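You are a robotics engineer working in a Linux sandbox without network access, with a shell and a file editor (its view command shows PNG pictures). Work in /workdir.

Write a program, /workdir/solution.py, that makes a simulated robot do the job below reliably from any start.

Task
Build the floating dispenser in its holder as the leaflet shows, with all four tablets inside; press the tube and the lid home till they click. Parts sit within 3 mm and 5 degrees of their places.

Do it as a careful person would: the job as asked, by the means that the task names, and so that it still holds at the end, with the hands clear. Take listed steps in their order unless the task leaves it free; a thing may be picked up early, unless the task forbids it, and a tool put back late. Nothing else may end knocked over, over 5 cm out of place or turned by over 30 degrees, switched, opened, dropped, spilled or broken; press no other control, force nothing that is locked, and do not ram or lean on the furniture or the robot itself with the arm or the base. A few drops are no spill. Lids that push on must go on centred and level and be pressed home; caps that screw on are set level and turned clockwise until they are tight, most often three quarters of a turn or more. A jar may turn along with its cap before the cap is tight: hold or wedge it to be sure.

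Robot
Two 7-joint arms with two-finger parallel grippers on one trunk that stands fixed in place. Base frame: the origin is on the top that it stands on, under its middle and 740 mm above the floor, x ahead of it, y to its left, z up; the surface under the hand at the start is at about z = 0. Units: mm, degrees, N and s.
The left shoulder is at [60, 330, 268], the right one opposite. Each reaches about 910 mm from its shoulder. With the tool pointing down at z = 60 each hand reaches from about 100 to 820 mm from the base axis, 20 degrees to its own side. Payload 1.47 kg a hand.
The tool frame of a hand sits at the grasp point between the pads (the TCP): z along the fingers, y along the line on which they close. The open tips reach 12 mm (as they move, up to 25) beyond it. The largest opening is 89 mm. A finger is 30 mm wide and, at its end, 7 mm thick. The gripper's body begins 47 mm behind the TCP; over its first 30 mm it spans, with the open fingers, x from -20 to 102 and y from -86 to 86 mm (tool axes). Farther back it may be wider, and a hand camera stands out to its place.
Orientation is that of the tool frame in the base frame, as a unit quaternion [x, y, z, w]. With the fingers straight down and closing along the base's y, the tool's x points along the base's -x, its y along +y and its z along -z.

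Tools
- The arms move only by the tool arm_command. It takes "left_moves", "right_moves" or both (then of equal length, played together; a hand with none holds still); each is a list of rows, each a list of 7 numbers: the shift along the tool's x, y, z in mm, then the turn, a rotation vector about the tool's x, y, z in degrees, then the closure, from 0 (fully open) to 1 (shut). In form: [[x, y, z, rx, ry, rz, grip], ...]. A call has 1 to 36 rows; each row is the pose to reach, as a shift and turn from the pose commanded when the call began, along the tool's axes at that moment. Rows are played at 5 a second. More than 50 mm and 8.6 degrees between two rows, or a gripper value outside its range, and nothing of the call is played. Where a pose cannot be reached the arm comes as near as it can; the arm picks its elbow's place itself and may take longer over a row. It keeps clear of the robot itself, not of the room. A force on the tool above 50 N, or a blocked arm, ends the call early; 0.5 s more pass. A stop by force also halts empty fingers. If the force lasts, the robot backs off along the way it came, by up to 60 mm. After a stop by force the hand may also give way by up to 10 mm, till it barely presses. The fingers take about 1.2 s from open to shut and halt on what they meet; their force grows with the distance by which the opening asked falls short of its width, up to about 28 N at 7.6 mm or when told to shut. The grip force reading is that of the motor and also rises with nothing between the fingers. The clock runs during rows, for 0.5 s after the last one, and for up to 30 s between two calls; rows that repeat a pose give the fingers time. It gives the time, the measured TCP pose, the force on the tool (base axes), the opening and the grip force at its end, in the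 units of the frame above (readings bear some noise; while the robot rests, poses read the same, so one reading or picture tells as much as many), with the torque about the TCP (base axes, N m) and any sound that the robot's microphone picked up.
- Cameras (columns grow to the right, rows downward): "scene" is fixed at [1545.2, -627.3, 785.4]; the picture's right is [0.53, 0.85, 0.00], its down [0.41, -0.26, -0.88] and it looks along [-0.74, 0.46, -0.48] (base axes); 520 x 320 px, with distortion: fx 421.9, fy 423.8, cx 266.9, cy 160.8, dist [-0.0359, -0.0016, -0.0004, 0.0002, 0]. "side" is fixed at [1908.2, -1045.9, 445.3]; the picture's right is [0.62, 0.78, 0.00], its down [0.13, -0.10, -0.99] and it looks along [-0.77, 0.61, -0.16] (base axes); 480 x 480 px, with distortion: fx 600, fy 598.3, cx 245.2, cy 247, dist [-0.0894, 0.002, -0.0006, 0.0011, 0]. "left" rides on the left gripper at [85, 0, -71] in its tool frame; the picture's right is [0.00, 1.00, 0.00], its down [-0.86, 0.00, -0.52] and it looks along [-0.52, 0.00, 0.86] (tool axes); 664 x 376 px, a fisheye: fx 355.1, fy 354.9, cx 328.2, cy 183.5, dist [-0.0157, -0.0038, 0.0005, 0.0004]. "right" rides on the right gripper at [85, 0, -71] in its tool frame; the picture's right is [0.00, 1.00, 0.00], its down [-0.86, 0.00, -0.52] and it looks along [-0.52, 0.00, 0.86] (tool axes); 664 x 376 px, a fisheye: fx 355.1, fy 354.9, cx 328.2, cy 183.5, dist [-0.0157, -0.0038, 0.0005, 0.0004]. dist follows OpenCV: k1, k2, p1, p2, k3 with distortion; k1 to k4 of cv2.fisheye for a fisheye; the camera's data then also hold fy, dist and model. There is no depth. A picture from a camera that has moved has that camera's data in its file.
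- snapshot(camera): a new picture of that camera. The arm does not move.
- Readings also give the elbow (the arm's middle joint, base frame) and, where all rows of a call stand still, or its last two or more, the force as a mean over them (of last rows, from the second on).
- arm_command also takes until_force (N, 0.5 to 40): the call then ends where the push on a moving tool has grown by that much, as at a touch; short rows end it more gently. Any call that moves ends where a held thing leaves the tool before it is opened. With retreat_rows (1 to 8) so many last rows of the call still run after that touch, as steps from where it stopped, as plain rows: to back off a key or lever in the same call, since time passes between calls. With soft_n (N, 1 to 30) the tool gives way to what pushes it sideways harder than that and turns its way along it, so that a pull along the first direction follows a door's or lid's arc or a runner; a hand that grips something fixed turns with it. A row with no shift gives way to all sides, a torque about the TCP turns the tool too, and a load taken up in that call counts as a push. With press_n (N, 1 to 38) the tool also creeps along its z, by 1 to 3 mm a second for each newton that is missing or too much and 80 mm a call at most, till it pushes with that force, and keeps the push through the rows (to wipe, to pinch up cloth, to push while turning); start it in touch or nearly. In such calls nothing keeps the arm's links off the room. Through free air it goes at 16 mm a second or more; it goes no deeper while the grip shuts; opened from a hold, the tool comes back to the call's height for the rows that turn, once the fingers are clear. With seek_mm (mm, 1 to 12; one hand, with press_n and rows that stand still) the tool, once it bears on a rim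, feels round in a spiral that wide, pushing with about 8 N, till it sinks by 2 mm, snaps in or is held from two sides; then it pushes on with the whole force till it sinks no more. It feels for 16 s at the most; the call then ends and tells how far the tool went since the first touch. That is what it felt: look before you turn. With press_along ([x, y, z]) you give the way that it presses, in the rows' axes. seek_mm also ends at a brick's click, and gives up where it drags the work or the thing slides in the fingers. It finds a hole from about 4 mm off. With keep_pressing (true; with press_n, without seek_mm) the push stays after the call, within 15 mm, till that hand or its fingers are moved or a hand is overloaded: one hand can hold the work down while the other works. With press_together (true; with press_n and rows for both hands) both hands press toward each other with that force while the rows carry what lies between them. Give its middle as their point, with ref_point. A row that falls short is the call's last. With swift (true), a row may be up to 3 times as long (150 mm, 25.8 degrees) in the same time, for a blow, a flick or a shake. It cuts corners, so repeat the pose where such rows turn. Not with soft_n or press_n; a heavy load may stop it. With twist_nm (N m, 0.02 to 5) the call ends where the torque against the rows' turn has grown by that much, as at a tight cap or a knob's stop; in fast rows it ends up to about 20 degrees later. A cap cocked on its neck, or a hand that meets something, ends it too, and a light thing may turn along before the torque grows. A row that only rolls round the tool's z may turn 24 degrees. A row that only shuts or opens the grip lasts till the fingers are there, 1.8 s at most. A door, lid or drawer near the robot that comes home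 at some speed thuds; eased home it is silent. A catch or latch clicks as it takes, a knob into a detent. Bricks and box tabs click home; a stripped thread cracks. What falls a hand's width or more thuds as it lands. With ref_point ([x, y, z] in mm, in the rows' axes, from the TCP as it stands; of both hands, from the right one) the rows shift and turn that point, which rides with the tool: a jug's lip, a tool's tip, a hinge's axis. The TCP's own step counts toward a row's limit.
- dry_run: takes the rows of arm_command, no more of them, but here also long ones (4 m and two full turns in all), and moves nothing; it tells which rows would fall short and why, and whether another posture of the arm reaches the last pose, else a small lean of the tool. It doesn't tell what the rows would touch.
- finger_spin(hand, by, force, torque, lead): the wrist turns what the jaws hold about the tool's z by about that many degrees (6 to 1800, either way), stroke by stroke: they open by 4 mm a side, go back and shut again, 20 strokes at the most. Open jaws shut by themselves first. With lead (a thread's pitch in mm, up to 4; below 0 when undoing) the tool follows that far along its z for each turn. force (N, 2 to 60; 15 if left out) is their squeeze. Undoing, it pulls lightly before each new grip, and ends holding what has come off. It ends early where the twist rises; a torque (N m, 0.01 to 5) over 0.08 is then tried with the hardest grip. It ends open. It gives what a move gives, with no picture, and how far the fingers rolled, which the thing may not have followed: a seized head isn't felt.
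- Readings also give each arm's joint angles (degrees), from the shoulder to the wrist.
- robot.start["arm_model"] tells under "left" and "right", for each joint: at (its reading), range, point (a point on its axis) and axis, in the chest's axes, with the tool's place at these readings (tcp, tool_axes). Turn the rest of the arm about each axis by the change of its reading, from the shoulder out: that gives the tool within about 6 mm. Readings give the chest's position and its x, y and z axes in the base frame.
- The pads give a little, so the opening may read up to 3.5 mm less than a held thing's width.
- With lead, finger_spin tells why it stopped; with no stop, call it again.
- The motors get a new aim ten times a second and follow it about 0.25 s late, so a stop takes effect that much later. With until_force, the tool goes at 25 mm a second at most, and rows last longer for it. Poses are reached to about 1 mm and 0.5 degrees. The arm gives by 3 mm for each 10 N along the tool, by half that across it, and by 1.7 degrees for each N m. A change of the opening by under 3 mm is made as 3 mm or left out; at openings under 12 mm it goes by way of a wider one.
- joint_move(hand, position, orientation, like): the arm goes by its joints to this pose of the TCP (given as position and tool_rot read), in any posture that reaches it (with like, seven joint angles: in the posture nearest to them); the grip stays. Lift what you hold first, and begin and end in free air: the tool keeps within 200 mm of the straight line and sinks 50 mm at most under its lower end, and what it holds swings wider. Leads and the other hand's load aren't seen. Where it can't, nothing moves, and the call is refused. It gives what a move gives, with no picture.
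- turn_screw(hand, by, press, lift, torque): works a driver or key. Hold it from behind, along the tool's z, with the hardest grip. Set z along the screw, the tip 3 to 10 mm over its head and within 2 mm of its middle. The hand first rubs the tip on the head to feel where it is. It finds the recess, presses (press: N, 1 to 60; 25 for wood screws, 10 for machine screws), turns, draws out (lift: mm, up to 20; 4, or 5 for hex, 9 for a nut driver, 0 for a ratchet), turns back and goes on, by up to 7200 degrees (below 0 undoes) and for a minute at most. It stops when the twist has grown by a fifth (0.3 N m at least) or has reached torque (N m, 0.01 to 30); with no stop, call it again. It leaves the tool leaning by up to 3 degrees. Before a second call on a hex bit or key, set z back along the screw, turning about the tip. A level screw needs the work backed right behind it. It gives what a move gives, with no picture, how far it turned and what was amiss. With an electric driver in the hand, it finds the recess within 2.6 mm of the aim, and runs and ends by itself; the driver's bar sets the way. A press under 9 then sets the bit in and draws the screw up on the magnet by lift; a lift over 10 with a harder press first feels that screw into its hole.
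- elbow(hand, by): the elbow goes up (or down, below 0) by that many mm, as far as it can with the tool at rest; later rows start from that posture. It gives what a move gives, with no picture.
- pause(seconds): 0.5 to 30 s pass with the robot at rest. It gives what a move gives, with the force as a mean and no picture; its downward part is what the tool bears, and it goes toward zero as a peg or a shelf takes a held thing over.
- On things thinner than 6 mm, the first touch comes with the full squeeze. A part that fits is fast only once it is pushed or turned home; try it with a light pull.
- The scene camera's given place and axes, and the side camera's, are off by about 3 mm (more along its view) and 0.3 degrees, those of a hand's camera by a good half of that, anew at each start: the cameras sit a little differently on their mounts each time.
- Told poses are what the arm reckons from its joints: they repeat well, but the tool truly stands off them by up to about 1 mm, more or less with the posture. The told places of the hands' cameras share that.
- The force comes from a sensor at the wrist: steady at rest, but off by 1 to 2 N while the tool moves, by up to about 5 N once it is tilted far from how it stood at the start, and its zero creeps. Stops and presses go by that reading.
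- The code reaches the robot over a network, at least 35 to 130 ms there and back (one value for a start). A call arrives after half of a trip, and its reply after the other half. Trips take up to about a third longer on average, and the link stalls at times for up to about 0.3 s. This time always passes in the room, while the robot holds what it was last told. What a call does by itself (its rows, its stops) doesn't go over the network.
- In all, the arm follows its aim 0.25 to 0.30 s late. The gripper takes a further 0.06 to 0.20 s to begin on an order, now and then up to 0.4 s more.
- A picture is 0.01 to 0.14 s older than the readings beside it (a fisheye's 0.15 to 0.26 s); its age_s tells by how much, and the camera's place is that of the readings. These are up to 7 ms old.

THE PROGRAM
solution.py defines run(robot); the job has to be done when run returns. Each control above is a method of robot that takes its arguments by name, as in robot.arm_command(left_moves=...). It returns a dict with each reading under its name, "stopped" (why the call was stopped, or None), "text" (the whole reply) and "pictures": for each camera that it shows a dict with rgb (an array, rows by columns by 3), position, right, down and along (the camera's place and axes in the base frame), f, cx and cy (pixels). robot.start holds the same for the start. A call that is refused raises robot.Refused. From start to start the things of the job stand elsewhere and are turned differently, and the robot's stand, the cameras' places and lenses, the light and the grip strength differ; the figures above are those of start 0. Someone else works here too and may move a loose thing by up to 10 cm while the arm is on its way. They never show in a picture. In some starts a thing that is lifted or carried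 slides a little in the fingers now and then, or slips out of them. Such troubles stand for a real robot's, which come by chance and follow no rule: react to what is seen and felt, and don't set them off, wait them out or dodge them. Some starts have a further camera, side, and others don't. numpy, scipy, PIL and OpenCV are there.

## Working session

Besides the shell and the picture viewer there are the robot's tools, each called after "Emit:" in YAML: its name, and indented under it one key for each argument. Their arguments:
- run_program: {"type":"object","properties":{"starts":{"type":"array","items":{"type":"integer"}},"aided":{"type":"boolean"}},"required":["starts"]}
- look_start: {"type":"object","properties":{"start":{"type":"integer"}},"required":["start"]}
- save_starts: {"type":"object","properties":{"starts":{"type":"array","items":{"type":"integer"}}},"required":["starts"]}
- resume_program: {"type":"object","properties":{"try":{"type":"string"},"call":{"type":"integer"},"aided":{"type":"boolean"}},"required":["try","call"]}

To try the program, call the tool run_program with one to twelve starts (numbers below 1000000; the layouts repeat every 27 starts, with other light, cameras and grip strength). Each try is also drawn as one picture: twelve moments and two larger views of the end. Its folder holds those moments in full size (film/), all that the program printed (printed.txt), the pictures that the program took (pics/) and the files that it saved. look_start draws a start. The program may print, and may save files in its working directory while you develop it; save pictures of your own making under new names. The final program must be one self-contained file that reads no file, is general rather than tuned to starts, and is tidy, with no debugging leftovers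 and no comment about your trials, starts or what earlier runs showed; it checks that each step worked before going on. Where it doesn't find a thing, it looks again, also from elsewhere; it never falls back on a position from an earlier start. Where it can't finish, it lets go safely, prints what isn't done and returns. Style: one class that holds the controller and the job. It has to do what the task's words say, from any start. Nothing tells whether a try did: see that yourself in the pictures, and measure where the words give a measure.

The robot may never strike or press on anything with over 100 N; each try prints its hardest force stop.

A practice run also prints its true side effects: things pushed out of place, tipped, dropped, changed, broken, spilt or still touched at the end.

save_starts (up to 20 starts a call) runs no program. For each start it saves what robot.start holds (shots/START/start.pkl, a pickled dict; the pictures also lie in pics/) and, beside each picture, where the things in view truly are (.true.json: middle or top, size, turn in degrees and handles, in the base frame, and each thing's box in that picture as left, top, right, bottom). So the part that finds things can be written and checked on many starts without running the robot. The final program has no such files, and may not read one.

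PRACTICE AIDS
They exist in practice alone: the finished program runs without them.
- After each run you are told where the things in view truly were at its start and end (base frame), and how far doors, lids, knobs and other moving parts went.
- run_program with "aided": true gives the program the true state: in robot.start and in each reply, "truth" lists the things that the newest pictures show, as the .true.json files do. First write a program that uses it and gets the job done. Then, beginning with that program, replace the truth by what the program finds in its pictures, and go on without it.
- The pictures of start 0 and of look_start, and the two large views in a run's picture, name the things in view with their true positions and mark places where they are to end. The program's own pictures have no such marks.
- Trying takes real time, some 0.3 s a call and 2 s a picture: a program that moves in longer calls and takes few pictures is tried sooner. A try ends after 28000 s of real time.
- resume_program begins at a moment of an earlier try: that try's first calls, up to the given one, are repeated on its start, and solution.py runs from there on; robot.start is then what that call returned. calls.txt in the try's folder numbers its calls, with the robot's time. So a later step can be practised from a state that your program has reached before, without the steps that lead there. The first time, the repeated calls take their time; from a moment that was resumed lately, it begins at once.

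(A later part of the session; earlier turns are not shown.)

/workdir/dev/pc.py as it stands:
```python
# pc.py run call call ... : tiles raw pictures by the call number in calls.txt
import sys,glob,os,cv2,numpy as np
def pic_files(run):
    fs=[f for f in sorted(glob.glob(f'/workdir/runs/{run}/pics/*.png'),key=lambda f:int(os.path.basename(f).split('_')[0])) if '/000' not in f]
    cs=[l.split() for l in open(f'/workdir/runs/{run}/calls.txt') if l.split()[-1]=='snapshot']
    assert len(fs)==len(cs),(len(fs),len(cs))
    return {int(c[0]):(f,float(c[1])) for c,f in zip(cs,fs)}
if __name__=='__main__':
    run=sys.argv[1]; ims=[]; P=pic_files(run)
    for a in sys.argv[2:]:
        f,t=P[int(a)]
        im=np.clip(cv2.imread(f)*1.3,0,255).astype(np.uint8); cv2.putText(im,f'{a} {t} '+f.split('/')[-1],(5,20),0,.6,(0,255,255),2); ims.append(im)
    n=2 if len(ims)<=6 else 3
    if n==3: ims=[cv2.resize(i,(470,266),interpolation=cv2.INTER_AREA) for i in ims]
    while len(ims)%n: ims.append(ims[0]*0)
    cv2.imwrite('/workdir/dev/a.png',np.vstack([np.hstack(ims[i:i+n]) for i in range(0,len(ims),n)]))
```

View /workdir/dev/a.png

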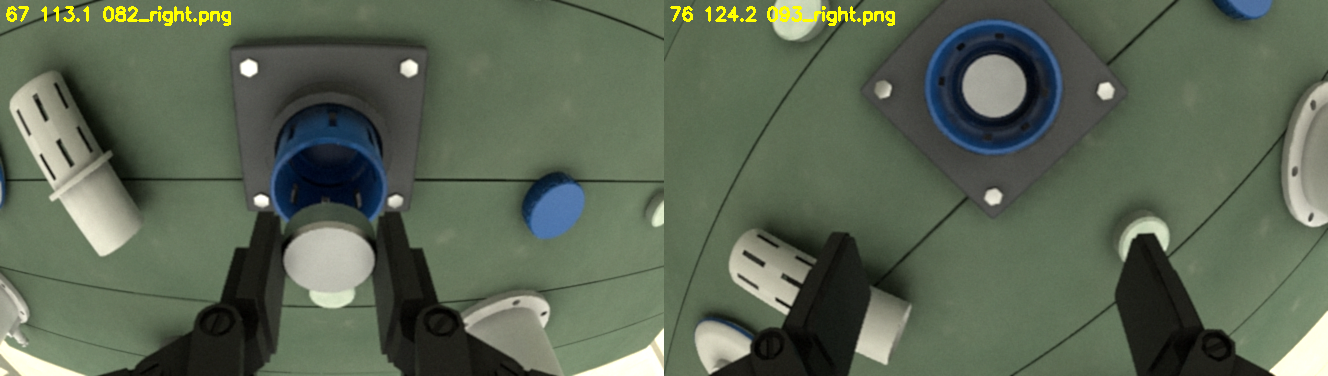

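Emit:
run_program:
  starts: [230,231,232,233,234,235,236,237,238,239,240,241]

```text
start 230: the program ran to its end; ended at 435 s after 291 calls; force stops 0; side effects: none; picture: runs/072_start230/film.png
truly, at the start (base frame, mm): flow sleeve middle [142.0, -166.0, 29.0], turned -120.0 degrees; ballast weight middle [227.0, -35.0, 7.0], turned 172.0 degrees; biofilm tablet middle [200.0, -398.0, 8.0], turned -99.0 degrees; biofilm tablet middle [141.0, -4.0, 8.0], turned -53.0 degrees; biofilm tablet middle [388.0, -9.0, 8.0], turned -42.0 degrees; biofilm tablet middle [343.0, -197.0, 8.0], turned 73.0 degrees; float middle [377.0, 138.0, 19.0], turned -148.0 degrees; tablet tube middle [174.0, 136.0, 27.0], turned 154.0 degrees; dispenser lid middle [461.0, -88.0, 9.0], turned 157.0 degrees; leaflet middle [665.0, -91.0, 133.0], turned -91.0 degrees
truly, at the end (base frame, mm): flow sleeve middle [330.0, -99.0, 41.0], turned -131.0 degrees; ballast weight middle [331.0, -99.0, 23.0], turned 144.0 degrees; biofilm tablet middle [331.0, -100.0, 90.0], turned -29.0 degrees; biofilm tablet middle [331.0, -99.0, 74.0], turned -97.0 degrees; biofilm tablet middle [330.0, -100.0, 42.0], turned -42.0 degrees; biofilm tablet middle [330.0, -99.0, 58.0], turned 81.0 degrees; float middle [330.0, -100.0, 123.0], turned -174.0 degrees; tablet tube middle [330.0, -100.0, 93.0], turned 128.0 degrees; dispenser lid middle [330.0, -100.0, 151.0], turned 171.0 degrees
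 118.8 s  the sleeve is in
 145.7 s  the ballast is in
 211.9 s  the tube is in
 240.7 s  the tablet is in
 275.3 s  the tablet is in
 300.2 s  the tablet is in
 364.1 s  the tablet is in
 393.8 s  the float is in
 428.7 s  the lid is in
Done: the dispenser is built.

start 231: the program ran to its end; ended at 480 s after 298 calls; force stops 0; side effects: none; picture: runs/072_start231/film.png
truly, at the start (base frame, mm): flow sleeve middle [263.0, 210.0, 29.0], turned -22.0 degrees; ballast weight middle [145.0, -123.0, 7.0], turned -67.0 degrees; biofilm tablet middle [383.0, -180.0, 8.0], turned -98.0 degrees; biofilm tablet middle [324.0, 94.0, 8.0], turned 16.0 degrees; biofilm tablet middle [379.0, -315.0, 8.0], turned -155.0 degrees; biofilm tablet middle [290.0, -286.0, 8.0], turned -59.0 degrees; float middle [511.0, 277.0, 19.0], turned -70.0 degrees; tablet tube middle [402.0, 22.0, 27.0], turned 96.0 degrees; dispenser lid middle [139.0, -211.0, 9.0], turned -162.0 degrees; leaflet middle [656.0, -89.0, 133.0], turned -87.0 degrees
truly, at the end (base frame, mm): flow sleeve middle [330.0, -50.0, 41.0], turned -47.0 degrees; ballast weight middle [330.0, -49.0, 23.0], turned -47.0 degrees; biofilm tablet middle [331.0, -50.0, 58.0], turned -87.0 degrees; biofilm tablet middle [330.0, -50.0, 42.0], turned 14.0 degrees; biofilm tablet middle [331.0, -50.0, 74.0], turned -114.0 degrees; biofilm tablet middle [330.0, -51.0, 90.0], turned -10.0 degrees; float middle [330.0, -50.0, 123.0], turned -110.0 degrees; tablet tube middle [330.0, -50.0, 93.0], turned 80.0 degrees; dispenser lid middle [330.0, -50.0, 151.0], turned -162.0 degrees
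  86.7 s  the sleeve is in
 122.0 s  the ballast is in
 191.9 s  the tube is in
 217.2 s  the tablet is in
 245.1 s  the tablet is in
 287.6 s  the tablet is in
 343.4 s  the tablet is in
 390.6 s  the float is in
 472.2 s  the lid is in
Done: the dispenser is built.

start 232: the program ran to its end; ended at 432 s after 288 calls; force stops 0; side effects: none; picture: runs/072_start232/film.png
truly, at the start (base frame, mm): flow sleeve middle [688.0, 121.0, 29.0], turned 178.0 degrees; ballast weight middle [813.0, 43.0, 7.0], turned 165.0 degrees; biofilm tablet middle [336.0, 194.0, 8.0], turned -20.0 degrees; biofilm tablet middle [350.0, -1.0, 8.0], turned 18.0 degrees; biofilm tablet middle [487.0, 77.0, 8.0], turned 127.0 degrees; biofilm tablet middle [482.0, 195.0, 8.0], turned 159.0 degrees; float middle [730.0, -156.0, 19.0], turned -119.0 degrees; tablet tube middle [691.0, 21.0, 27.0], turned -166.0 degrees; dispenser lid middle [437.0, -114.0, 9.0], turned 157.0 degrees; leaflet middle [493.0, -384.0, 133.0], turned -174.0 degrees
truly, at the end (base frame, mm): flow sleeve middle [551.0, -29.0, 41.0], turned 159.0 degrees; ballast weight middle [552.0, -29.0, 23.0], turned 88.0 degrees; biofilm tablet middle [551.0, -30.0, 74.0], turned -24.0 degrees; biofilm tablet middle [550.0, -29.0, 42.0], turned 36.0 degrees; biofilm tablet middle [550.0, -28.0, 58.0], turned 138.0 degrees; biofilm tablet middle [550.0, -28.0, 90.0], turned 138.0 degrees; float middle [551.0, -29.0, 123.0], turned -99.0 degrees; tablet tube middle [551.0, -29.0, 93.0], turned 159.0 degrees; dispenser lid middle [550.0, -29.0, 151.0], turned 167.0 degrees; leaflet middle [493.0, -384.0, 133.0], turned -174.0 degrees
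  96.1 s  the sleeve is in
 154.9 s  the ballast is in
 246.7 s  the tube is in
 273.1 s  the tablet is in
 298.1 s  the tablet is in
 327.6 s  the tablet is in
 354.3 s  the tablet is in
 395.6 s  the float is in
 426.1 s  the lid is in
Done: the dispenser is built.

start 233: the program ran to its end; ended at 390 s after 258 calls; force stops 0; side effects: none; picture: runs/072_start233/film.png
truly, at the start (base frame, mm): flow sleeve middle [629.0, -6.0, 29.0], turned -115.0 degrees; ballast weight middle [493.0, -167.0, 7.0], turned 121.0 degrees; biofilm tablet middle [686.0, -189.0, 8.0], turned -55.0 degrees; biofilm tablet middle [436.0, -81.0, 8.0], turned -7.0 degrees; biofilm tablet middle [549.0, 13.0, 8.0], turned -81.0 degrees; biofilm tablet middle [547.0, 95.0, 8.0], turned 24.0 degrees; float middle [176.0, 24.0, 19.0], turned -22.0 degrees; tablet tube middle [352.0, 141.0, 27.0], turned 56.0 degrees; dispenser lid middle [485.0, 191.0, 9.0], turned -75.0 degrees; leaflet middle [506.0, 366.0, 133.0], turned 7.0 degrees
truly, at the end (base frame, mm): flow sleeve middle [451.0, 30.0, 41.0], turned -100.0 degrees; ballast weight middle [451.0, 29.0, 23.0], turned 138.0 degrees; biofilm tablet middle [450.0, 28.0, 74.0], turned -44.0 degrees; biofilm tablet middle [450.0, 31.0, 42.0], turned 2.0 degrees; biofilm tablet middle [452.0, 30.0, 58.0], turned -68.0 degrees; biofilm tablet middle [450.0, 28.0, 90.0], turned 22.0 degrees; float middle [451.0, 30.0, 123.0], turned -56.0 degrees; tablet tube middle [451.0, 30.0, 93.0], turned 0.0 degrees; dispenser lid middle [451.0, 30.0, 151.0], turned -90.0 degrees; leaflet middle [506.0, 366.0, 133.0], turned 7.0 degrees
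  80.1 s  the sleeve is in
 104.8 s  the ballast is in
 190.1 s  the tube is in
 219.6 s  the tablet is in
 250.2 s  the tablet is in
 283.6 s  the tablet is in
 313.6 s  the tablet is in
 346.6 s  the float is in
 380.5 s  the lid is in
Done: the dispenser is built.

start 234: the program ran to its end; ended at 484 s after 309 calls; force stops 0; side effects: none; picture: runs/072_start234/film.png
truly, at the start (base frame, mm): flow sleeve middle [438.0, -186.0, 29.0], turned 1.0 degrees; ballast weight middle [163.0, -179.0, 7.0], turned 27.0 degrees; biofilm tablet middle [370.0, -128.0, 8.0], turned -63.0 degrees; biofilm tablet middle [276.0, -285.0, 8.0], turned -168.0 degrees; biofilm tablet middle [307.0, -219.0, 8.0], turned 152.0 degrees; biofilm tablet middle [363.0, -332.0, 8.0], turned 180.0 degrees; float middle [321.0, 205.0, 19.0], turned 31.0 degrees; tablet tube middle [122.0, -49.0, 27.0], turned -129.0 degrees; dispenser lid middle [357.0, -12.0, 9.0], turned 77.0 degrees; leaflet middle [593.0, -149.0, 133.0], turned -90.0 degrees
truly, at the end (base frame, mm): flow sleeve middle [280.0, -99.0, 41.0], turned 30.0 degrees; ballast weight middle [282.0, -100.0, 23.0], turned 87.0 degrees; biofilm tablet middle [281.0, -98.0, 42.0], turned -66.0 degrees; biofilm tablet middle [280.0, -99.0, 74.0], turned -175.0 degrees; biofilm tablet middle [281.0, -98.0, 58.0], turned 139.0 degrees; biofilm tablet middle [281.0, -99.0, 90.0], turned -133.0 degrees; float middle [281.0, -99.0, 123.0], turned 6.0 degrees; tablet tube middle [281.0, -99.0, 93.0], turned -130.0 degrees; dispenser lid middle [281.0, -99.0, 151.0], turned 83.0 degrees
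  92.2 s  the sleeve is in
 163.9 s  the ballast is in
 253.2 s  the tube is in
 285.8 s  the tablet is in
 314.6 s  the tablet is in
 343.1 s  the tablet is in
 390.2 s  the tablet is in
 442.0 s  the float is in
 475.9 s  the lid is in
Done: the dispenser is built.

start 235: the program ran to its end; ended at 401 s after 269 calls; force stops 0; side effects: none; picture: runs/072_start235/film.png
truly, at the start (base frame, mm): flow sleeve middle [602.0, -115.0, 29.0], turned -101.0 degrees; ballast weight middle [368.0, -92.0, 7.0], turned -141.0 degrees; biofilm tablet middle [478.0, 173.0, 8.0], turned 157.0 degrees; biofilm tablet middle [666.0, -37.0, 8.0], turned -145.0 degrees; biofilm tablet middle [726.0, -180.0, 8.0], turned -49.0 degrees; biofilm tablet middle [602.0, -44.0, 8.0], turned 178.0 degrees; float middle [202.0, -63.0, 19.0], turned 35.0 degrees; tablet tube middle [283.0, 110.0, 27.0], turned 85.0 degrees; dispenser lid middle [603.0, 160.0, 9.0], turned -90.0 degrees
truly, at the end (base frame, mm): flow sleeve middle [550.0, 29.0, 41.0], turned -130.0 degrees; ballast weight middle [551.0, 29.0, 23.0], turned -126.0 degrees; biofilm tablet middle [550.0, 29.0, 42.0], turned 134.0 degrees; biofilm tablet middle [550.0, 30.0, 74.0], turned -136.0 degrees; biofilm tablet middle [550.0, 29.0, 58.0], turned -32.0 degrees; biofilm tablet middle [549.0, 29.0, 90.0], turned -174.0 degrees; float middle [551.0, 29.0, 123.0], turned 79.0 degrees; tablet tube middle [550.0, 29.0, 93.0], turned 156.0 degrees; dispenser lid middle [550.0, 29.0, 151.0], turned -104.0 degrees
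  59.5 s  setback: the sleeve is not where or as it was seen
  62.7 s  setback: the sleeve is not where or as it was seen
  96.0 s  the sleeve is in
 121.3 s  the ballast is in
 197.7 s  the tube is in
 228.1 s  the tablet is in
 257.0 s  the tablet is in
 283.1 s  the tablet is in
 317.4 s  the tablet is in
 364.3 s  the float is in
 395.5 s  the lid is in
Done: the dispenser is built.

start 236: the program ran to its end; ended at 408 s after 265 calls; force stops 0; side effects: none; picture: runs/072_start236/film.png
truly, at the start (base frame, mm): flow sleeve middle [720.0, 122.0, 29.0], turned -130.0 degrees; ballast weight middle [624.0, -202.0, 7.0], turned 125.0 degrees; biofilm tablet middle [435.0, -203.0, 8.0], turned -99.0 degrees; biofilm tablet middle [313.0, -36.0, 8.0], turned -7.0 degrees; biofilm tablet middle [205.0, 34.0, 8.0], turned 73.0 degrees; biofilm tablet middle [212.0, 190.0, 8.0], turned -82.0 degrees; float middle [674.0, -63.0, 19.0], turned 116.0 degrees; tablet tube middle [505.0, 199.0, 27.0], turned 154.0 degrees; dispenser lid middle [297.0, -133.0, 9.0], turned -131.0 degrees; leaflet middle [475.0, -354.0, 133.0], turned 180.0 degrees
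truly, at the end (base frame, mm): flow sleeve middle [450.0, -29.0, 41.0], turned -154.0 degrees; ballast weight middle [451.0, -29.0, 23.0], turned 147.0 degrees; biofilm tablet middle [450.0, -30.0, 74.0], turned -75.0 degrees; biofilm tablet middle [450.0, -29.0, 42.0], turned 18.0 degrees; biofilm tablet middle [449.0, -29.0, 58.0], turned 70.0 degrees; biofilm tablet middle [450.0, -29.0, 90.0], turned -134.0 degrees; float middle [450.0, -29.0, 123.0], turned 136.0 degrees; tablet tube middle [450.0, -29.0, 93.0], turned 126.0 degrees; dispenser lid middle [450.0, -29.0, 151.0], turned -131.0 degrees; leaflet middle [475.0, -354.0, 133.0], turned 180.0 degrees
  67.8 s  setback: the sleeve is not where or as it was seen
  96.4 s  the sleeve is in
 136.6 s  the ballast is in
 215.0 s  the tube is in
 246.0 s  the tablet is in
 274.0 s  the tablet is in
 303.1 s  the tablet is in
 344.0 s  the tablet is in
 370.7 s  the float is in
 402.2 s  the lid is in
Done: the dispenser is built.

start 237: the program ran to its end; ended at 524 s after 332 calls; force stops 0; side effects: none; picture: runs/072_start237/film.png
truly, at the start (base frame, mm): flow sleeve middle [255.0, 309.0, 29.0], turned 168.0 degrees; ballast weight middle [464.0, 62.0, 7.0], turned -160.0 degrees; biofilm tablet middle [447.0, -51.0, 8.0], turned 35.0 degrees; biofilm tablet middle [159.0, -43.0, 8.0], turned 28.0 degrees; biofilm tablet middle [472.0, -236.0, 8.0], turned -105.0 degrees; biofilm tablet middle [309.0, -138.0, 8.0], turned -59.0 degrees; float middle [470.0, 305.0, 19.0], turned 138.0 degrees; tablet tube middle [175.0, -218.0, 27.0], turned -141.0 degrees; dispenser lid middle [395.0, -173.0, 9.0], turned -176.0 degrees; leaflet middle [669.0, -172.0, 133.0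], turned -85.0 degrees
truly, at the end (base frame, mm): flow sleeve middle [330.0, -50.0, 41.0], turned 49.0 degrees; ballast weight middle [330.0, -52.0, 23.0], turned -170.0 degrees; biofilm tablet middle [330.0, -51.0, 68.0], turned -35.0 degrees; biofilm tablet middle [330.0, -51.0, 110.0], turned 42.0 degrees; biofilm tablet middle [330.0, -50.0, 42.0], turned -63.0 degrees; biofilm tablet middle [331.0, -51.0, 94.0], turned -40.0 degrees; float middle [330.0, -51.0, 123.0], turned 93.0 degrees; tablet tube middle [330.0, -50.0, 93.0], turned 109.0 degrees; dispenser lid middle [330.0, -50.0, 151.0], turned 179.0 degrees
  96.0 s  setback: the sleeve slipped out of the fingers
 112.7 s  setback: the sleeve is not seen in its place
 212.5 s  the sleeve is in
 237.4 s  the ballast is in
 325.6 s  the tube is in
 357.3 s  the tablet is in
 380.6 s  the tablet is in
 412.8 s  the tablet is in
 451.8 s  the tablet is in
 487.9 s  the float is in
 516.6 s  the lid is in
Not done: the tablets do not all lie flat.

start 238: the program ran to its end; ended at 380 s after 265 calls; force stops 0; side effects: none; picture: runs/072_start238/film.png
truly, at the start (base frame, mm): flow sleeve middle [504.0, -298.0, 29.0], turned 120.0 degrees; ballast weight middle [272.0, -200.0, 7.0], turned 133.0 degrees; biofilm tablet middle [334.0, -71.0, 8.0], turned -115.0 degrees; biofilm tablet middle [482.0, -57.0, 8.0], turned -74.0 degrees; biofilm tablet middle [548.0, -157.0, 8.0], turned 165.0 degrees; biofilm tablet middle [642.0, -244.0, 8.0], turned -32.0 degrees; float middle [191.0, 208.0, 19.0], turned 11.0 degrees; tablet tube middle [192.0, -78.0, 27.0], turned 59.0 degrees; dispenser lid middle [462.0, -440.0, 9.0], turned 1.0 degrees; leaflet middle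 [682.0, 12.0, 133.0], turned -55.0 degrees
truly, at the end (base frame, mm): flow sleeve middle [410.0, -156.0, 41.0], turned 140.0 degrees; ballast weight middle [409.0, -157.0, 23.0], turned 154.0 degrees; biofilm tablet middle [409.0, -155.0, 58.0], turned -117.0 degrees; biofilm tablet middle [410.0, -157.0, 42.0], turned -97.0 degrees; biofilm tablet middle [410.0, -157.0, 74.0], turned 152.0 degrees; biofilm tablet middle [411.0, -156.0, 90.0], turned -10.0 degrees; float middle [410.0, -156.0, 123.0], turned -40.0 degrees; tablet tube middle [410.0, -156.0, 93.0], turned 60.0 degrees; dispenser lid middle [410.0, -156.0, 151.0], turned 36.0 degrees
  89.7 s  the sleeve is in
 125.9 s  the ballast is in
 192.4 s  the tube is in
 219.4 s  the tablet is in
 245.3 s  the tablet is in
 273.9 s  the tablet is in
 311.1 s  the tablet is in
 339.9 s  the float is in
 373.6 s  the lid is in
Done: the dispenser is built.

start 239: the program ran to its end; ended at 434 s after 283 calls; force stops 0; side effects: none; picture: runs/072_start239/film.png
truly, at the start (base frame, mm): flow sleeve middle [165.0, 233.0, 29.0], turned 49.0 degrees; ballast weight middle [371.0, 218.0, 7.0], turned -26.0 degrees; biofilm tablet middle [232.0, 16.0, 8.0], turned -107.0 degrees; biofilm tablet middle [300.0, -269.0, 8.0], turned 22.0 degrees; biofilm tablet middle [244.0, 150.0, 8.0], turned -152.0 degrees; biofilm tablet middle [366.0, -199.0, 8.0], turned 47.0 degrees; float middle [437.0, 383.0, 19.0], turned -152.0 degrees; tablet tube middle [259.0, 359.0, 27.0], turned -70.0 degrees; dispenser lid middle [464.0, -211.0, 9.0], turned 30.0 degrees; leaflet middle [688.0, -66.0, 133.0], turned -86.0 degrees
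truly, at the end (base frame, mm): flow sleeve middle [331.0, 50.0, 41.0], turned 5.0 degrees; ballast weight middle [330.0, 50.0, 23.0], turned -48.0 degrees; biofilm tablet middle [331.0, 48.0, 42.0], turned -88.0 degrees; biofilm tablet middle [331.0, 50.0, 74.0], turned 49.0 degrees; biofilm tablet middle [330.0, 48.0, 90.0], turned -176.0 degrees; biofilm tablet middle [331.0, 50.0, 58.0], turned 56.0 degrees; float middle [331.0, 50.0, 123.0], turned 148.0 degrees; tablet tube middle [331.0, 50.0, 93.0], turned -155.0 degrees; dispenser lid middle [331.0, 50.0, 151.0], turned 30.0 degrees
 111.7 s  the sleeve is in
 137.4 s  the ballast is in
 222.9 s  the tube is in
 253.8 s  the tablet is in
 285.3 s  the tablet is in
 319.8 s  the tablet is in
 359.0 s  the tablet is in
 398.8 s  the float is in
 426.3 s  the lid is in
Done: the dispenser is built.

start 240: the program ran to its end; ended at 450 s after 297 calls; force stops 0; side effects: none; picture: runs/072_start240/film.png
truly, at the start (base frame, mm): flow sleeve middle [146.0, 19.0, 29.0], turned 10.0 degrees; ballast weight middle [248.0, 233.0, 7.0], turned 151.0 degrees; biofilm tablet middle [353.0, 60.0, 8.0], turned -127.0 degrees; biofilm tablet middle [510.0, -236.0, 8.0], turned 97.0 degrees; biofilm tablet middle [443.0, -44.0, 8.0], turned -164.0 degrees; biofilm tablet middle [399.0, -337.0, 8.0], turned 62.0 degrees; float middle [403.0, 262.0, 19.0], turned 72.0 degrees; tablet tube middle [447.0, 83.0, 27.0], turned -84.0 degrees; dispenser lid middle [167.0, -152.0, 9.0], turned 38.0 degrees; leaflet middle [679.0, -129.0, 133.0], turned -97.0 degrees
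truly, at the end (base frame, mm): flow sleeve middle [330.0, -100.0, 41.0], turned -26.0 degrees; ballast weight middle [331.0, -100.0, 23.0], turned 140.0 degrees; biofilm tablet middle [331.0, -100.0, 58.0], turned -146.0 degrees; biofilm tablet middle [329.0, -100.0, 74.0], turned 136.0 degrees; biofilm tablet middle [331.0, -101.0, 42.0], turned -169.0 degrees; biofilm tablet middle [331.0, -101.0, 90.0], turned 90.0 degrees; float middle [330.0, -100.0, 123.0], turned 21.0 degrees; tablet tube middle [330.0, -100.0, 93.0], turned 168.0 degrees; dispenser lid middle [330.0, -100.0, 151.0], turned -28.0 degrees
  89.7 s  the sleeve is in
 143.2 s  the ballast is in
 238.7 s  the tube is in
 266.5 s  the tablet is in
 296.7 s  the tablet is in
 325.6 s  the tablet is in
 351.7 s  the tablet is in
 396.1 s  the float is in
 444.0 s  the lid is in
Done: the dispenser is built.

start 241: the program ran to its end; ended at 661 s after 398 calls; force stops 0; side effects: none; picture: runs/072_start241/film.png
truly, at the start (base frame, mm): flow sleeve middle [247.0, 3.0, 29.0], turned 146.0 degrees; ballast weight middle [260.0, 114.0, 7.0], turned -6.0 degrees; biofilm tablet middle [362.0, 4.0, 8.0], turned 10.0 degrees; biofilm tablet middle [163.0, -205.0, 8.0], turned -24.0 degrees; biofilm tablet middle [480.0, -106.0, 8.0], turned -88.0 degrees; biofilm tablet middle [349.0, -348.0, 8.0], turned 29.0 degrees; float middle [455.0, 164.0, 19.0], turned -78.0 degrees; tablet tube middle [443.0, -195.0, 27.0], turned 30.0 degrees; dispenser lid middle [224.0, -373.0, 9.0], turned -133.0 degrees; leaflet middle [686.0, -237.0, 133.0], turned -85.0 degrees
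truly, at the end (base frame, mm): flow sleeve middle [330.0, -149.0, 41.0], turned -7.0 degrees; ballast weight middle [329.0, -150.0, 23.0], turned -21.0 degrees; biofilm tablet middle [330.0, -151.0, 58.0], turned 0.0 degrees; biofilm tablet middle [330.0, -149.0, 90.0], turned -50.0 degrees; biofilm tablet middle [330.0, -151.0, 42.0], turned -86.0 degrees; biofilm tablet middle [330.0, -151.0, 74.0], turned 55.0 degrees; float middle [329.0, -149.0, 123.0], turned -82.0 degrees; tablet tube middle [330.0, -149.0, 93.0], turned 95.0 degrees; dispenser lid middle [330.0, -149.0, 151.0], turned -68.0 degrees
  88.7 s  setback: the sleeve slipped out of the fingers
 107.7 s  setback: the sleeve is not seen in its place
 245.5 s  the sleeve is in
 276.7 s  the ballast is in
 432.7 s  the tube is in
 460.0 s  the tablet is in
 493.0 s  the tablet is in
 521.2 s  the tablet is in
 550.1 s  the tablet is in
 555.2 s  setback: the float is not where or as it was seen
 587.6 s  the float is in
 654.9 s  the lid is in
Done: the dispenser is built.
```

```bash
cd /workdir; cat dev/kick.py; echo ----; cat dev/resume.py; echo ----; cat dev/debug.py; echo ---; grep -l "lie flat" runs/*/printed.txt; awk '$2>355 && $2<383' runs/072_start237/calls.txt | cut -c1-200
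```

```text
class Kick(DispenserBuilder):
    def note(self, text):
        pass

    def where(self, hand, near):
        truth = self.robot.snapshot(camera=hand)["truth"]
        found = [t for t in truth if "biofilm" in t["name"]]
        best = min(found, key=lambda t: np.linalg.norm(np.array(t["centre"]) - near))
        return np.array(best["centre"], float), best["tilt"]

    def trial(self):
        self.survey()
        self.calibrated = set(HANDS)
        results = {name: [] for name in STYLES}
        out = open("kick.txt", "w")
        count = 0
        for part in sorted(self.candidates("tablet"), key=lambda p: -min(np.linalg.norm(p.centre - o.centre) for o in self.loose if o is not p)):
            grasp = self.direct_grasp(part)
            if grasp is None or np.median(part.tints) < TINT_LIMIT:
                continue
            _, hand, rot = grasp
            self.approach(hand, part, rot, 7.0)
            home, tilt = self.where(hand, part.centre)
            now = home
            self.straight(hand, np.array([*home[:2], 75.0]))
            while count < DROPS and tilt in (0, 180) and np.linalg.norm(now - home) < 25:
                name = list(STYLES)[count % len(STYLES)]
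                style = dict(dict(grip=7.0, steps=[44.0], shut=0.0, tilt=0.0, side=0.0, roll=0.0), **STYLES[name])
                count += 1
                pos = np.array([*now[:2], style["grip"] + tip_reach(36.0)]) + rot[:, 0] * self.chance.uniform(-1, 1)
                self.opening[hand] = 56.0
                self.play(hand, [(self.pose(hand)[0] * [0, 0, 1] + pos * [1, 1, 0], rot), (pos + 18 * UP, rot), (pos + 5 * UP, rot), (pos, rot), (pos, rot)])
                self.set_fingers(hand, style["shut"])
                width = self.width(hand)
                if width < 30:
                    break
                top = np.array([*home[:2], pos[2] + HEIGHT])
                lean = rot @ turn([style["side"], style["tilt"], style["roll"]])
                self.play(hand, [(pos + HEIGHT * UP, rot), (top, lean), (top, lean)])
                before, _ = self.where(hand, home)
                at = self.pose(hand)[0]
                seen = []
                for step in style["steps"]:
                    self.set_fingers(hand, step)
                    seen.append(f"{self.width(hand)}/{self.readings[hand + '_grasp_force']}")
                self.play(hand, [(top + 20 * UP, rot)])
                now, tilt = self.where(hand, home)
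                shift = (now - before) @ rot
                results[name].append(shift[:2])
                print(name, hand, *shift[:2].round(1), tilt, width, round(before[2], 1), *seen, file=out, flush=True)
            self.set_fingers(hand, 56.0)
            self.straight(hand, self.pose(hand)[0] + 60 * UP)
        print(count)


def run(robot):
    Kick(robot).trial()
----


def run(robot):
    import pickle
    S = pickle.load(open(STATES[min(STATES, key=lambda t: abs(t - robot.start["clock"]))], "rb"))
    robot.start.setdefault("arm_model", None)
    b = DispenserBuilder.__new__(DispenserBuilder)
    vars(b).update(S)
    b.robot, b.readings, b.pics = robot, robot.start, -1
    b.furniture = furniture(b.holder, *S["debug_room"])
    b.survey, b.mishaps = lambda: None, (Setback, robot.Refused)
    b.setbacks, b.slack = 2, 0.0
    if globals().get("ONLY_PARK"):
        try:
            b.recover()
            print("parked", b.pose("left")[0], b.angles("left"), b.pose("right")[0], b.angles("right"))
        except Exception as e:
            print("failed", repr(e), b.angles("left"), b.angles("right"))
        return
    b.run()
----


LOG, PICS = open("log.txt", "w"), open("pics.txt", "w")


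def _note(self, text):
    print(f"{self.readings['clock']:6.1f} s  {text}", file=LOG, flush=True)
    if text.startswith("setback"):
        print(f"{self.readings['clock']:6.1f} s  {text[:100]}")
        self.dump()
        import sys, traceback
        if isinstance(sys.exc_info()[1], (ValueError, IndexError, cv2.error)):
            print("ODD ERROR"); traceback.print_exc(file=LOG)


def _picture(self, hand):
    self.pics = getattr(self, "pics", -1) + 1
    print(self.pics, hand, self.width(hand), *self.mounts[hand], file=PICS, flush=True)


def _dump(self):
    import pickle
    strip = lambda parts: [SimpleNamespace(**{**vars(each), "view": None}) for each in parts]
    state = {k: v for k, v in vars(self).items() if k not in ("robot", "furniture", "readings", "loose", "survey", "mishaps")}
    state.update(loose=strip(self.loose), readings={k: v for k, v in self.readings.items() if k != "pictures"})
    pickle.dump(state, open(f"state{self.readings['clock']:.0f}.pkl", "wb"))


def _debug(self, *values):
    np.set_printoptions(precision=2, suppress=True, linewidth=200)
    print(f"{self.readings['clock']:6.1f}  .", *(round(each, 2) if isinstance(each, float) else np.round(each, 2) if isinstance(each, list) and not any(isinstance(x, str) for x in each) else each for each in values), file=LOG, flush=True)


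DispenserBuilder.note, DispenserBuilder.debug_picture, DispenserBuilder.dump, DispenserBuilder.debug = _note, _picture, _dump, _debug

_play = DispenserBuilder.play


def _watched(self, hand, poses, **options):
    try:
        return _play(self, hand, poses, **options)
    finally:
        if self.furniture and len(self.parked_arm) == 2:
            gap = clearances([arm_balls(self.chains[hand], self.angles(hand))], self.furniture.values()).min()
            if gap < 6:
                self.debug("ARMGAP", hand, float(gap), self.angles(hand))


DispenserBuilder.play = _watched
---
runs/066_start15/printed.txt
runs/066_start16/printed.txt
runs/070_start15/printed.txt
runs/072_start237/printed.txt
215 355.8 s arm_command
216 357.3 s arm_command
217 357.4 s snapshot
218 359.8 s arm_command
219 359.9 s snapshot
220 361.0 s arm_command
221 364.9 s arm_command
222 366.7 s arm_command
223 368.1 s arm_command
224 368.2 s snapshot
225 369.7 s arm_command
226 371.1 s arm_command
227 371.2 s snapshot
228 372.4 s arm_command
229 374.1 s arm_command
230 375.2 s arm_command
231 376.8 s arm_command
232 378.0 s arm_command
233 379.4 s arm_command
234 380.6 s joint_move
235 380.6 s snapshot
```

```bash
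cd /workdir && python dev/pc.py 072_start237 217 224 227 235 2>&1 | tail -3; ls runs/072_start237; ls runs | sed 's/_start.*//' | uniq -c | tail -35 | tr '\n' ';'; cat /tmp/cfg2.py; ls dev
```

```text
calls.txt
film
film.png
pics
printed.txt
solution.py
      1 038;      1 039;      8 040;      1 041;      1 042;      8 043;      1 044;      1 045;      1 046;      1 047;      1 048;      1 049;      1 050;      1 051;      3 052;      2 053;      2 054;      1 055;     12 056;      1 057;      6 058;      6 059;      5 060;      2 061;     12 062;     12 063;      1 064;     12 065;     12 066;     12 067;      1 068;      1 069;      1 070;     12 071;     12 072;STATES={724.2:"/workdir/runs/066_start15/state724.pkl",923.8:"/workdir/runs/065_start4/state924.pkl",912.2:"/workdir/runs/066_start18/state912.pkl"}
MOST_SETBACKS=4
a.png
b.png
ba.py
base.py
build.sh
cam.py
d1.py
d2.py
d3.py
debug.py
drop.py
ed.py
edge.py
edgeset.py
fallen.py
flip.py
inject.py
kick.py
kick2.py
kicks.py
kin.py
lib.py
lint.py
lst.py
meas.py
mock.py
mock2.py
mock3.py
mock4.py
mock5.py
mockall.sh
mount1_left.npy
mount1_right.npy
pc.py
pv.py
rel.py
rel2.py
resume.py
rl.py
rooms.pkl
sheet.py
slip.py
spare.py
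st.py
sv.py
t1.py
t2.py
t3.py
t4.py
tip.py
truth.py
v1.py
v2.py
v3.py
v4.py
v5.py
v6.py
v7.py
x_a.py
x_dry.py
x_press.py
x_survey.py
```

View /workdir/dev/a.png

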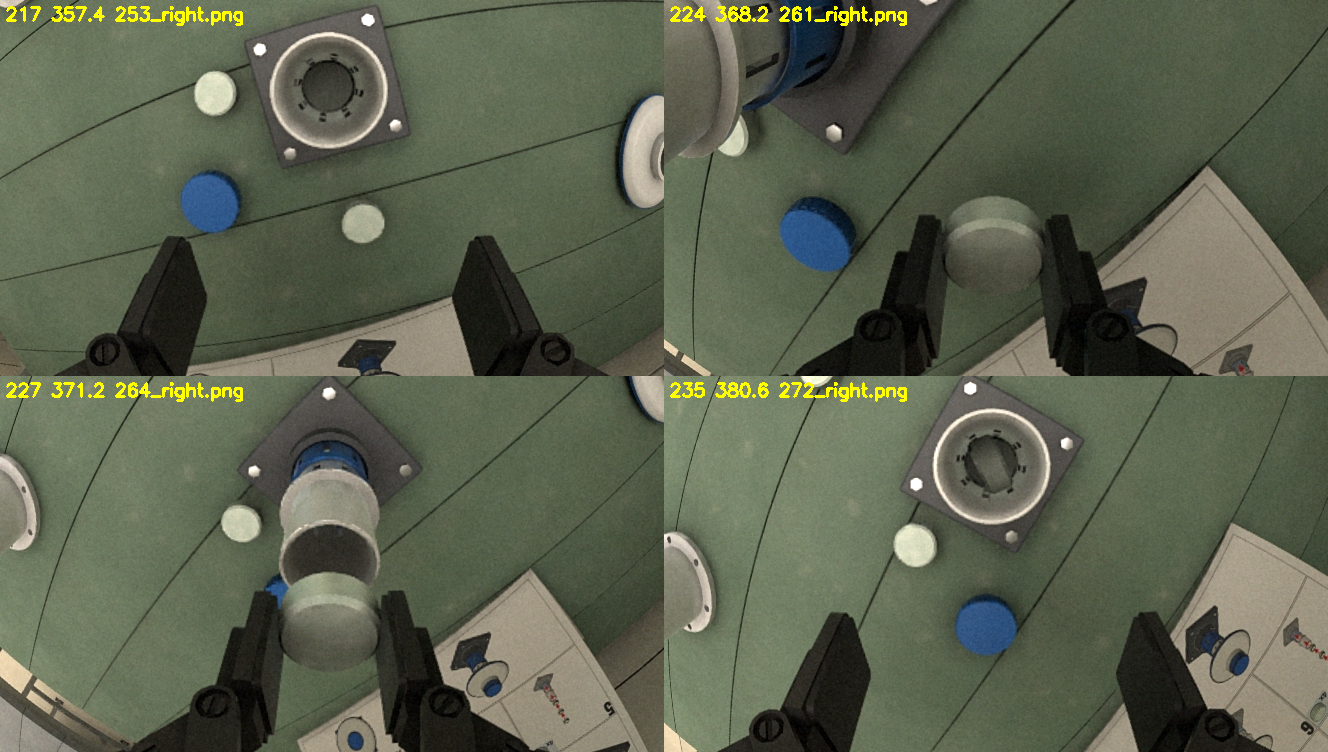

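```bash
cd /workdir && cat dev/rel.py; echo -----; cat dev/rel2.py; echo -----; cat dev/kick2.py; echo ----; cat dev/drop.py; for r in 041 042 044 045 046 047 048 049 050 051; do echo "== $(ls -d runs/${r}_*)"; head -c 700 runs/${r}_*/printed.txt; done
```

```text
import numpy as np
from scipy.spatial.transform import Rotation
def run(robot):
    hand = HAND
    def mv(rows): return robot.arm_command(**{hand + "_moves": rows})
    G = lambda w: 1 - w / 89
    print("tool y", Rotation.from_quat(robot.start[hand + "_tool_rot"]).as_matrix()[:, 1].round(2))
    for rows in STEPS:
        r = mv([[*row[:3], 0, 0, 0, G(row[3])] for row in rows])
        print(r["text"].partition("heard")[2][:8], r[hand + "_gripper_width"], r[hand + "_grasp_force"], r[hand + "_wrist_force"], r[hand + "_position"], end=" | ")
    g = G(STEPS[-1][-1][3])
    mv([[-85 * k / 3, 0, -70, 0, 0, 0, g] if k else [0, 0, -35, 0, 0, 0, g] for k in (0, 0.01, 1, 2, 3, 3)])
    t = robot.snapshot(camera=hand).get("truth")
    print([(x["centre"], x["tilt"]) for x in t if "biofilm" in x["name"] and x["centre"][2] > 30])
-----
import numpy as np, time
def run(robot):
    r = robot.arm_command(**{HAND + "_moves": [[0, 0, -4, 0, 0, ROLL, 1 - 44 / 89]]})
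    print(robot.start["clock"], r["clock"], r[HAND + "_gripper_width"], r[HAND + "_position"])
    time.sleep(WAIT)
    for _ in range(7):
        r = robot.snapshot(camera=HAND)
        print([(x["centre"], x["tilt"], x["yaw"]) for x in r["truth"] if "biofilm" in x["name"] and x["centre"][2] > 45], end=" ")
-----


class Kick(DispenserBuilder):
    def note(self, text):
        pass

    def where(self, hand, near):
        truth = self.robot.snapshot(camera=hand)["truth"]
        found = [t for t in truth if "biofilm" in t["name"]]
        best = min(found, key=lambda t: np.linalg.norm(np.array(t["centre"]) - near))
        return np.array(best["centre"], float), best["tilt"]

    def trial(self):
        self.survey()
        self.calibrated = set(HANDS)
        results = {name: [] for name in STYLES}
        out = open("kick.txt", "w")
        count = 0
        for part in sorted(self.candidates("tablet"), key=lambda p: -min(np.linalg.norm(p.centre - o.centre) for o in self.loose if o is not p)):
            grasp = self.direct_grasp(part)
            if grasp is None or np.median(part.tints) < TINT_LIMIT:
                continue
            _, hand, rot = grasp
            self.approach(hand, part, rot, 7.0)
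            home, tilt = self.where(hand, part.centre)
            now = home
            self.straight(hand, np.array([*home[:2], 75.0]))
            while count < DROPS and tilt in (0, 180) and np.linalg.norm(now - home) < 48:
                name = list(STYLES)[count % len(STYLES)]
                style = dict(dict(grip=7.0, steps=[44.0], shut=0.0, tilt=0.0, side=0.0, roll=0.0), **STYLES[name])
                count += 1
                pos = np.array([*now[:2], style["grip"] + tip_reach(36.0)]) + rot[:, 0] * self.chance.uniform(-1, 1)
                self.opening[hand] = 56.0
                self.play(hand, [(self.pose(hand)[0] * [0, 0, 1] + pos * [1, 1, 0], rot), (pos + 18 * UP, rot), (pos + 5 * UP, rot), (pos, rot), (pos, rot)])
                self.set_fingers(hand, style["shut"])
                width = self.width(hand)
                if width < 30:
                    break
                top = np.array([*home[:2], pos[2] + HEIGHT])
                try:
                    self.straight(hand, top - 30 * UP, rot)
                except Setback:
                    now, tilt = self.where(hand, home)
                    continue
                self.opening[hand] = style["steps"][0]
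                t0 = self.readings["clock"]
                self.play(hand, [(top, rot @ turn([style["side"], style["tilt"], 0]))])
                import time
                time.sleep(WAIT)
                seen = []
                for _ in range(5):
                    truth = self.robot.snapshot(camera=hand)["truth"]
                    t = min((t for t in truth if "biofilm" in t["name"]), key=lambda t: np.linalg.norm(np.array(t["centre"][:2]) - home[:2]))
                    seen.append(f"{t['centre'][2]:.0f}/{t['tilt']}/{(np.array(t['centre']) - home) @ rot[:, 1]:.0f}")
                    if t["centre"][2] < HEIGHT - 35:
                        break
                dt = self.readings["clock"] - t0
                self.set_fingers(hand, 56.0)
                now, tilt = self.where(hand, home)
                print(name, hand, f"{dt:.1f}", *((now - home) @ rot)[:2].round(), tilt, *seen, file=out, flush=True)
                self.straight(hand, np.array([*home[:2], 75.0]), rot)
            self.set_fingers(hand, 56.0)
            self.straight(hand, self.pose(hand)[0] + 60 * UP)
        print(count)


def run(robot):
    Kick(robot).trial()
----


def run(robot):
    hand = "right"
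    print(robot.start[hand + "_position"], robot.start[hand + "_gripper_width"], robot.start[hand + "_wrist_force"])
    if LOOK:
        robot.snapshot(camera=hand)
    if any(SHIFT):
        robot.arm_command(right_moves=[[*SHIFT, 0, 0, 0, 1]] * 2)
    r = robot.arm_command(right_moves=[[0, 0, 0, 0, 0, 0, 1 - WIDTH / 89]] * 3)
    print(r["text"].partition("heard")[2])
    robot.arm_command(right_moves=[[0, 0, -20 * k, 0, 0, 0, 0] for k in (1, 2, 3, 3)])
    robot.snapshot(camera=hand)
== runs/041_start1
 155.0 s  setback: the sleeve can't be taken where it is
 158.4 s  setback: the sleeve can't be taken where it is
 212.0 s  setback: the sleeve is not where or as it was seen
 330.4 s  setback: the sleeve slipped out of the fingers
 346.7 s  setback: the sleeve is not seen in its place
 484.1 s  setback: no sleeve is on the table
 497.2 s  setback: the sleeve is not seen in its place
 628.8 s  setback: no sleeve is on the table
 644.1 s  setback: the sleeve is not seen in its place
 719.5 s  setback: the sleeve slipped out of the fingers
 743.7 s  setback: the sleeve is not seen in its place
Stopped: the sleeve is not seen in its place.
Not done: the sleeve is not in; the ballast is not in; == runs/042_start5
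 625.6 s  setback: the tube can't be taken where it is
 628.8 s  setback: the tube can't be taken where it is
Done: the dispenser is built.
== runs/044_start7
[499.1, -19.2, 181.3] 35.5 [0.1, 0.0, -0.3] [0.0, 0.02, 0.01]
: thud 44.5
[([500.0, -20.0, 42.0], 0), ([500.0, -20.0, 68.0], 90)]
== runs/045_start7
[499.1, -19.2, 181.3] 35.5 [0.1, 0.0, -0.3] [0.0, 0.02, 0.01]
: thud 44.5
[([500.0, -21.0, 42.0], 0), ([499.0, -20.0, 68.0], 90)]
== runs/046_start7
tool y [1. 0. 0.]
 35.5 26.1 [0.2, 0.1, -0.3] | : thud 38.2 0.1 [0.2, -0.1, -0.1] | [([500.0, -20.0, 42.0], 0), ([502.0, -19.0, 69.0], 86)]
== runs/047_start7
tool y [1. 0. 0.]
 35.5 25.8 [0.3, 0.2, -0.3] | : thud 44.5 0.1 [0.3, 0.0, 0.1] | [([501.0, -20.0, 42.0], 0), ([502.0, -19.0, 58.0], 0)]
== runs/048_start7
tool y [1. 0. 0.]
 35.5 25.8 [0.4, 0.2, -0.3] [497.9, -18.8, 181.0] | : thud 44.5 0.1 [0.4, 0.0, 0.0] [497.9, -18.8, 181.0] | [([500.0, -20.0, 42.0], 0), ([498.0, -19.0, 58.0], 0)]
== runs/049_start7
638.2 639.6 44.5
None None [([498.0, -19.0, 69.0], 69)]
None None [([498.0, -19.0, 69.0], 69)]
None None [([498.0, -19.0, 69.0], 69)]
None None [([498.0, -19.0, 69.0], 69)]
None None [([498.0, -19.0, 69.0], 69)]
None None [([498.0, -19.0, 69.0], 69)]
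None None [([498.0, -19.0, 69.0], 69)]
== runs/050_start7
638.2 639.6 44.5 [499.1, -19.2, 181.2]
[([499.0, -19.0, 68.0], 90, 91.0)] [([499.0, -19.0, 68.0], 90, 91.0)] [([499.0, -19.0, 68.0], 90, 91.0)] [([499.0, -19.0, 68.0], 90, 91.0)] [([499.0, -19.0, 68.0], 90, 91.0)] [([499.0, -19.0, 68.0], 90, 91.0)] [([499.0, -19.0, 68.0], 90, 91.0)] == runs/051_start7
638.2 639.6 44.5 [499.1, -18.9, 184.5]
[([500.0, -18.0, 58.0], 0, 150.0)] [([500.0, -18.0, 58.0], 0, 150.0)] [([500.0, -18.0, 58.0], 0, 150.0)] [([500.0, -18.0, 58.0], 0, 150.0)] [([500.0, -18.0, 58.0], 0, 150.0)] [([500.0, -18.0, 58.0], 0, 150.0)] [([500.0, -18.0, 58.0], 0, 150.0)] 
```

```bash
cd /workdir && cat dev/kicks.py; for d in runs/05[2-5]_*; do echo "== $d"; grep -h "^STYLES\|^HEIGHT\|^DROPS\|^WAIT" -A0 $d/solution.py | cut -c1-400; wc -l $d/kick.txt; done; head -30 runs/055*/kick.txt
```

```text
import sys,glob,collections,numpy as np
R=collections.defaultdict(list)
for f in sorted(glob.glob(f'/workdir/runs/{sys.argv[1]}*/kick.txt')):
    for l in open(f):
        n,h,x,y,t,w,z=l.split()[:7]; R[n].append((float(x),float(y),float(t)))
for n,v in R.items():
    v=np.array(v); print(f'{n:8s} n={len(v)} |x| {abs(v[:,0]).mean():.1f} |y| {abs(v[:,1]).mean():.1f} tilted {(v[:,2]!=0).sum()} y:',*[int(round(y)) for y in sorted(v[:,1])])
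== runs/052_start23
DROPS, HEIGHT = 60, 25.0
STYLES = dict(usual={}, high=dict(grip=10.0), deep=dict(grip=3.5), ease=dict(steps=[34.0, 44.0]), tilt=dict(tilt=4.0))
0 runs/052_start23/kick.txt
== runs/052_start4
DROPS, HEIGHT = 60, 25.0
STYLES = dict(usual={}, high=dict(grip=10.0), deep=dict(grip=3.5), ease=dict(steps=[34.0, 44.0]), tilt=dict(tilt=4.0))
0 runs/052_start4/kick.txt
== runs/052_start7
DROPS, HEIGHT = 60, 25.0
STYLES = dict(usual={}, high=dict(grip=10.0), deep=dict(grip=3.5), ease=dict(steps=[34.0, 44.0]), tilt=dict(tilt=4.0))
0 runs/052_start7/kick.txt
== runs/053_start23
DROPS, HEIGHT = 60, 25.0
STYLES = dict(usual={}, high=dict(grip=10.0), deep=dict(grip=3.5), ease=dict(steps=[34.0, 44.0]), tilt=dict(tilt=4.0))
60 runs/053_start23/kick.txt
== runs/053_start7
DROPS, HEIGHT = 60, 25.0
STYLES = dict(usual={}, high=dict(grip=10.0), deep=dict(grip=3.5), ease=dict(steps=[34.0, 44.0]), tilt=dict(tilt=4.0))
60 runs/053_start7/kick.txt
== runs/054_start23
DROPS, HEIGHT = 72, 25.0
STYLES = dict(a355=dict(steps=[35.5, 44.0]), b360=dict(steps=[36.0, 44.0]), c365=dict(steps=[36.5, 44.0]), d370=dict(steps=[37.0, 44.0]), e360deep=dict(grip=3.5, steps=[36.0, 44.0]), f365deep=dict(grip=3.5, steps=[36.5, 44.0]))
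11 runs/054_start23/kick.txt
== runs/054_start7
DROPS, HEIGHT = 72, 25.0
STYLES = dict(a355=dict(steps=[35.5, 44.0]), b360=dict(steps=[36.0, 44.0]), c365=dict(steps=[36.5, 44.0]), d370=dict(steps=[37.0, 44.0]), e360deep=dict(grip=3.5, steps=[36.0, 44.0]), f365deep=dict(grip=3.5, steps=[36.5, 44.0]))
72 runs/054_start7/kick.txt
== runs/055_start7
DROPS, HEIGHT, WAIT = 30, 110.0, 0.0
STYLES = dict(usual={}, deep=dict(grip=3.5), high=dict(grip=10.5))
30 runs/055_start7/kick.txt
usual right 1.4 7.0 11.0 0 8/0/11
deep right 1.4 2.0 -2.0 0 8/0/-2
high right 1.4 1.0 -3.0 0 8/0/-3
usual right 1.4 -0.0 7.0 0 8/0/7
deep right 1.3 -17.0 -3.0 0 8/0/-3
high right 1.4 -1.0 -6.0 0 8/0/-6
usual right 1.4 1.0 -1.0 0 8/0/-1
deep right 1.4 9.0 8.0 0 8/0/8
high right 1.4 -1.0 2.0 0 8/0/2
usual right 1.4 3.0 1.0 0 8/0/1
deep right 1.4 1.0 0.0 0 8/0/0
high right 0.9 -0.0 6.0 0 8/0/6
usual right 1.4 -6.0 -17.0 0 8/0/-17
deep right 1.4 1.0 -4.0 0 8/0/-4
high right 1.4 -4.0 22.0 0 8/0/22
usual right 1.4 -2.0 -19.0 0 8/0/-19
deep right 1.4 -9.0 -8.0 0 8/0/-8
high right 1.4 22.0 -24.0 0 8/0/-24
usual right 1.4 -1.0 -1.0 0 8/0/-1
deep right 1.4 -0.0 7.0 0 8/0/7
high right 1.4 3.0 -6.0 0 8/0/-6
usual right 1.4 -2.0 -15.0 0 8/0/-15
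deep right 1.4 10.0 2.0 0 8/0/2
high right 1.4 -0.0 1.0 0 8/0/1
usual right 1.4 2.0 -6.0 0 8/0/-6
deep right 1.4 1.0 -6.0 0 8/0/-6
high right 1.4 1.0 -5.0 0 8/0/-5
usual right 1.4 8.0 -9.0 0 8/0/-9
deep right 1.4 7.0 14.0 0 8/0/14
high right 1.4 3.0 -15.0 0 8/0/-15
```

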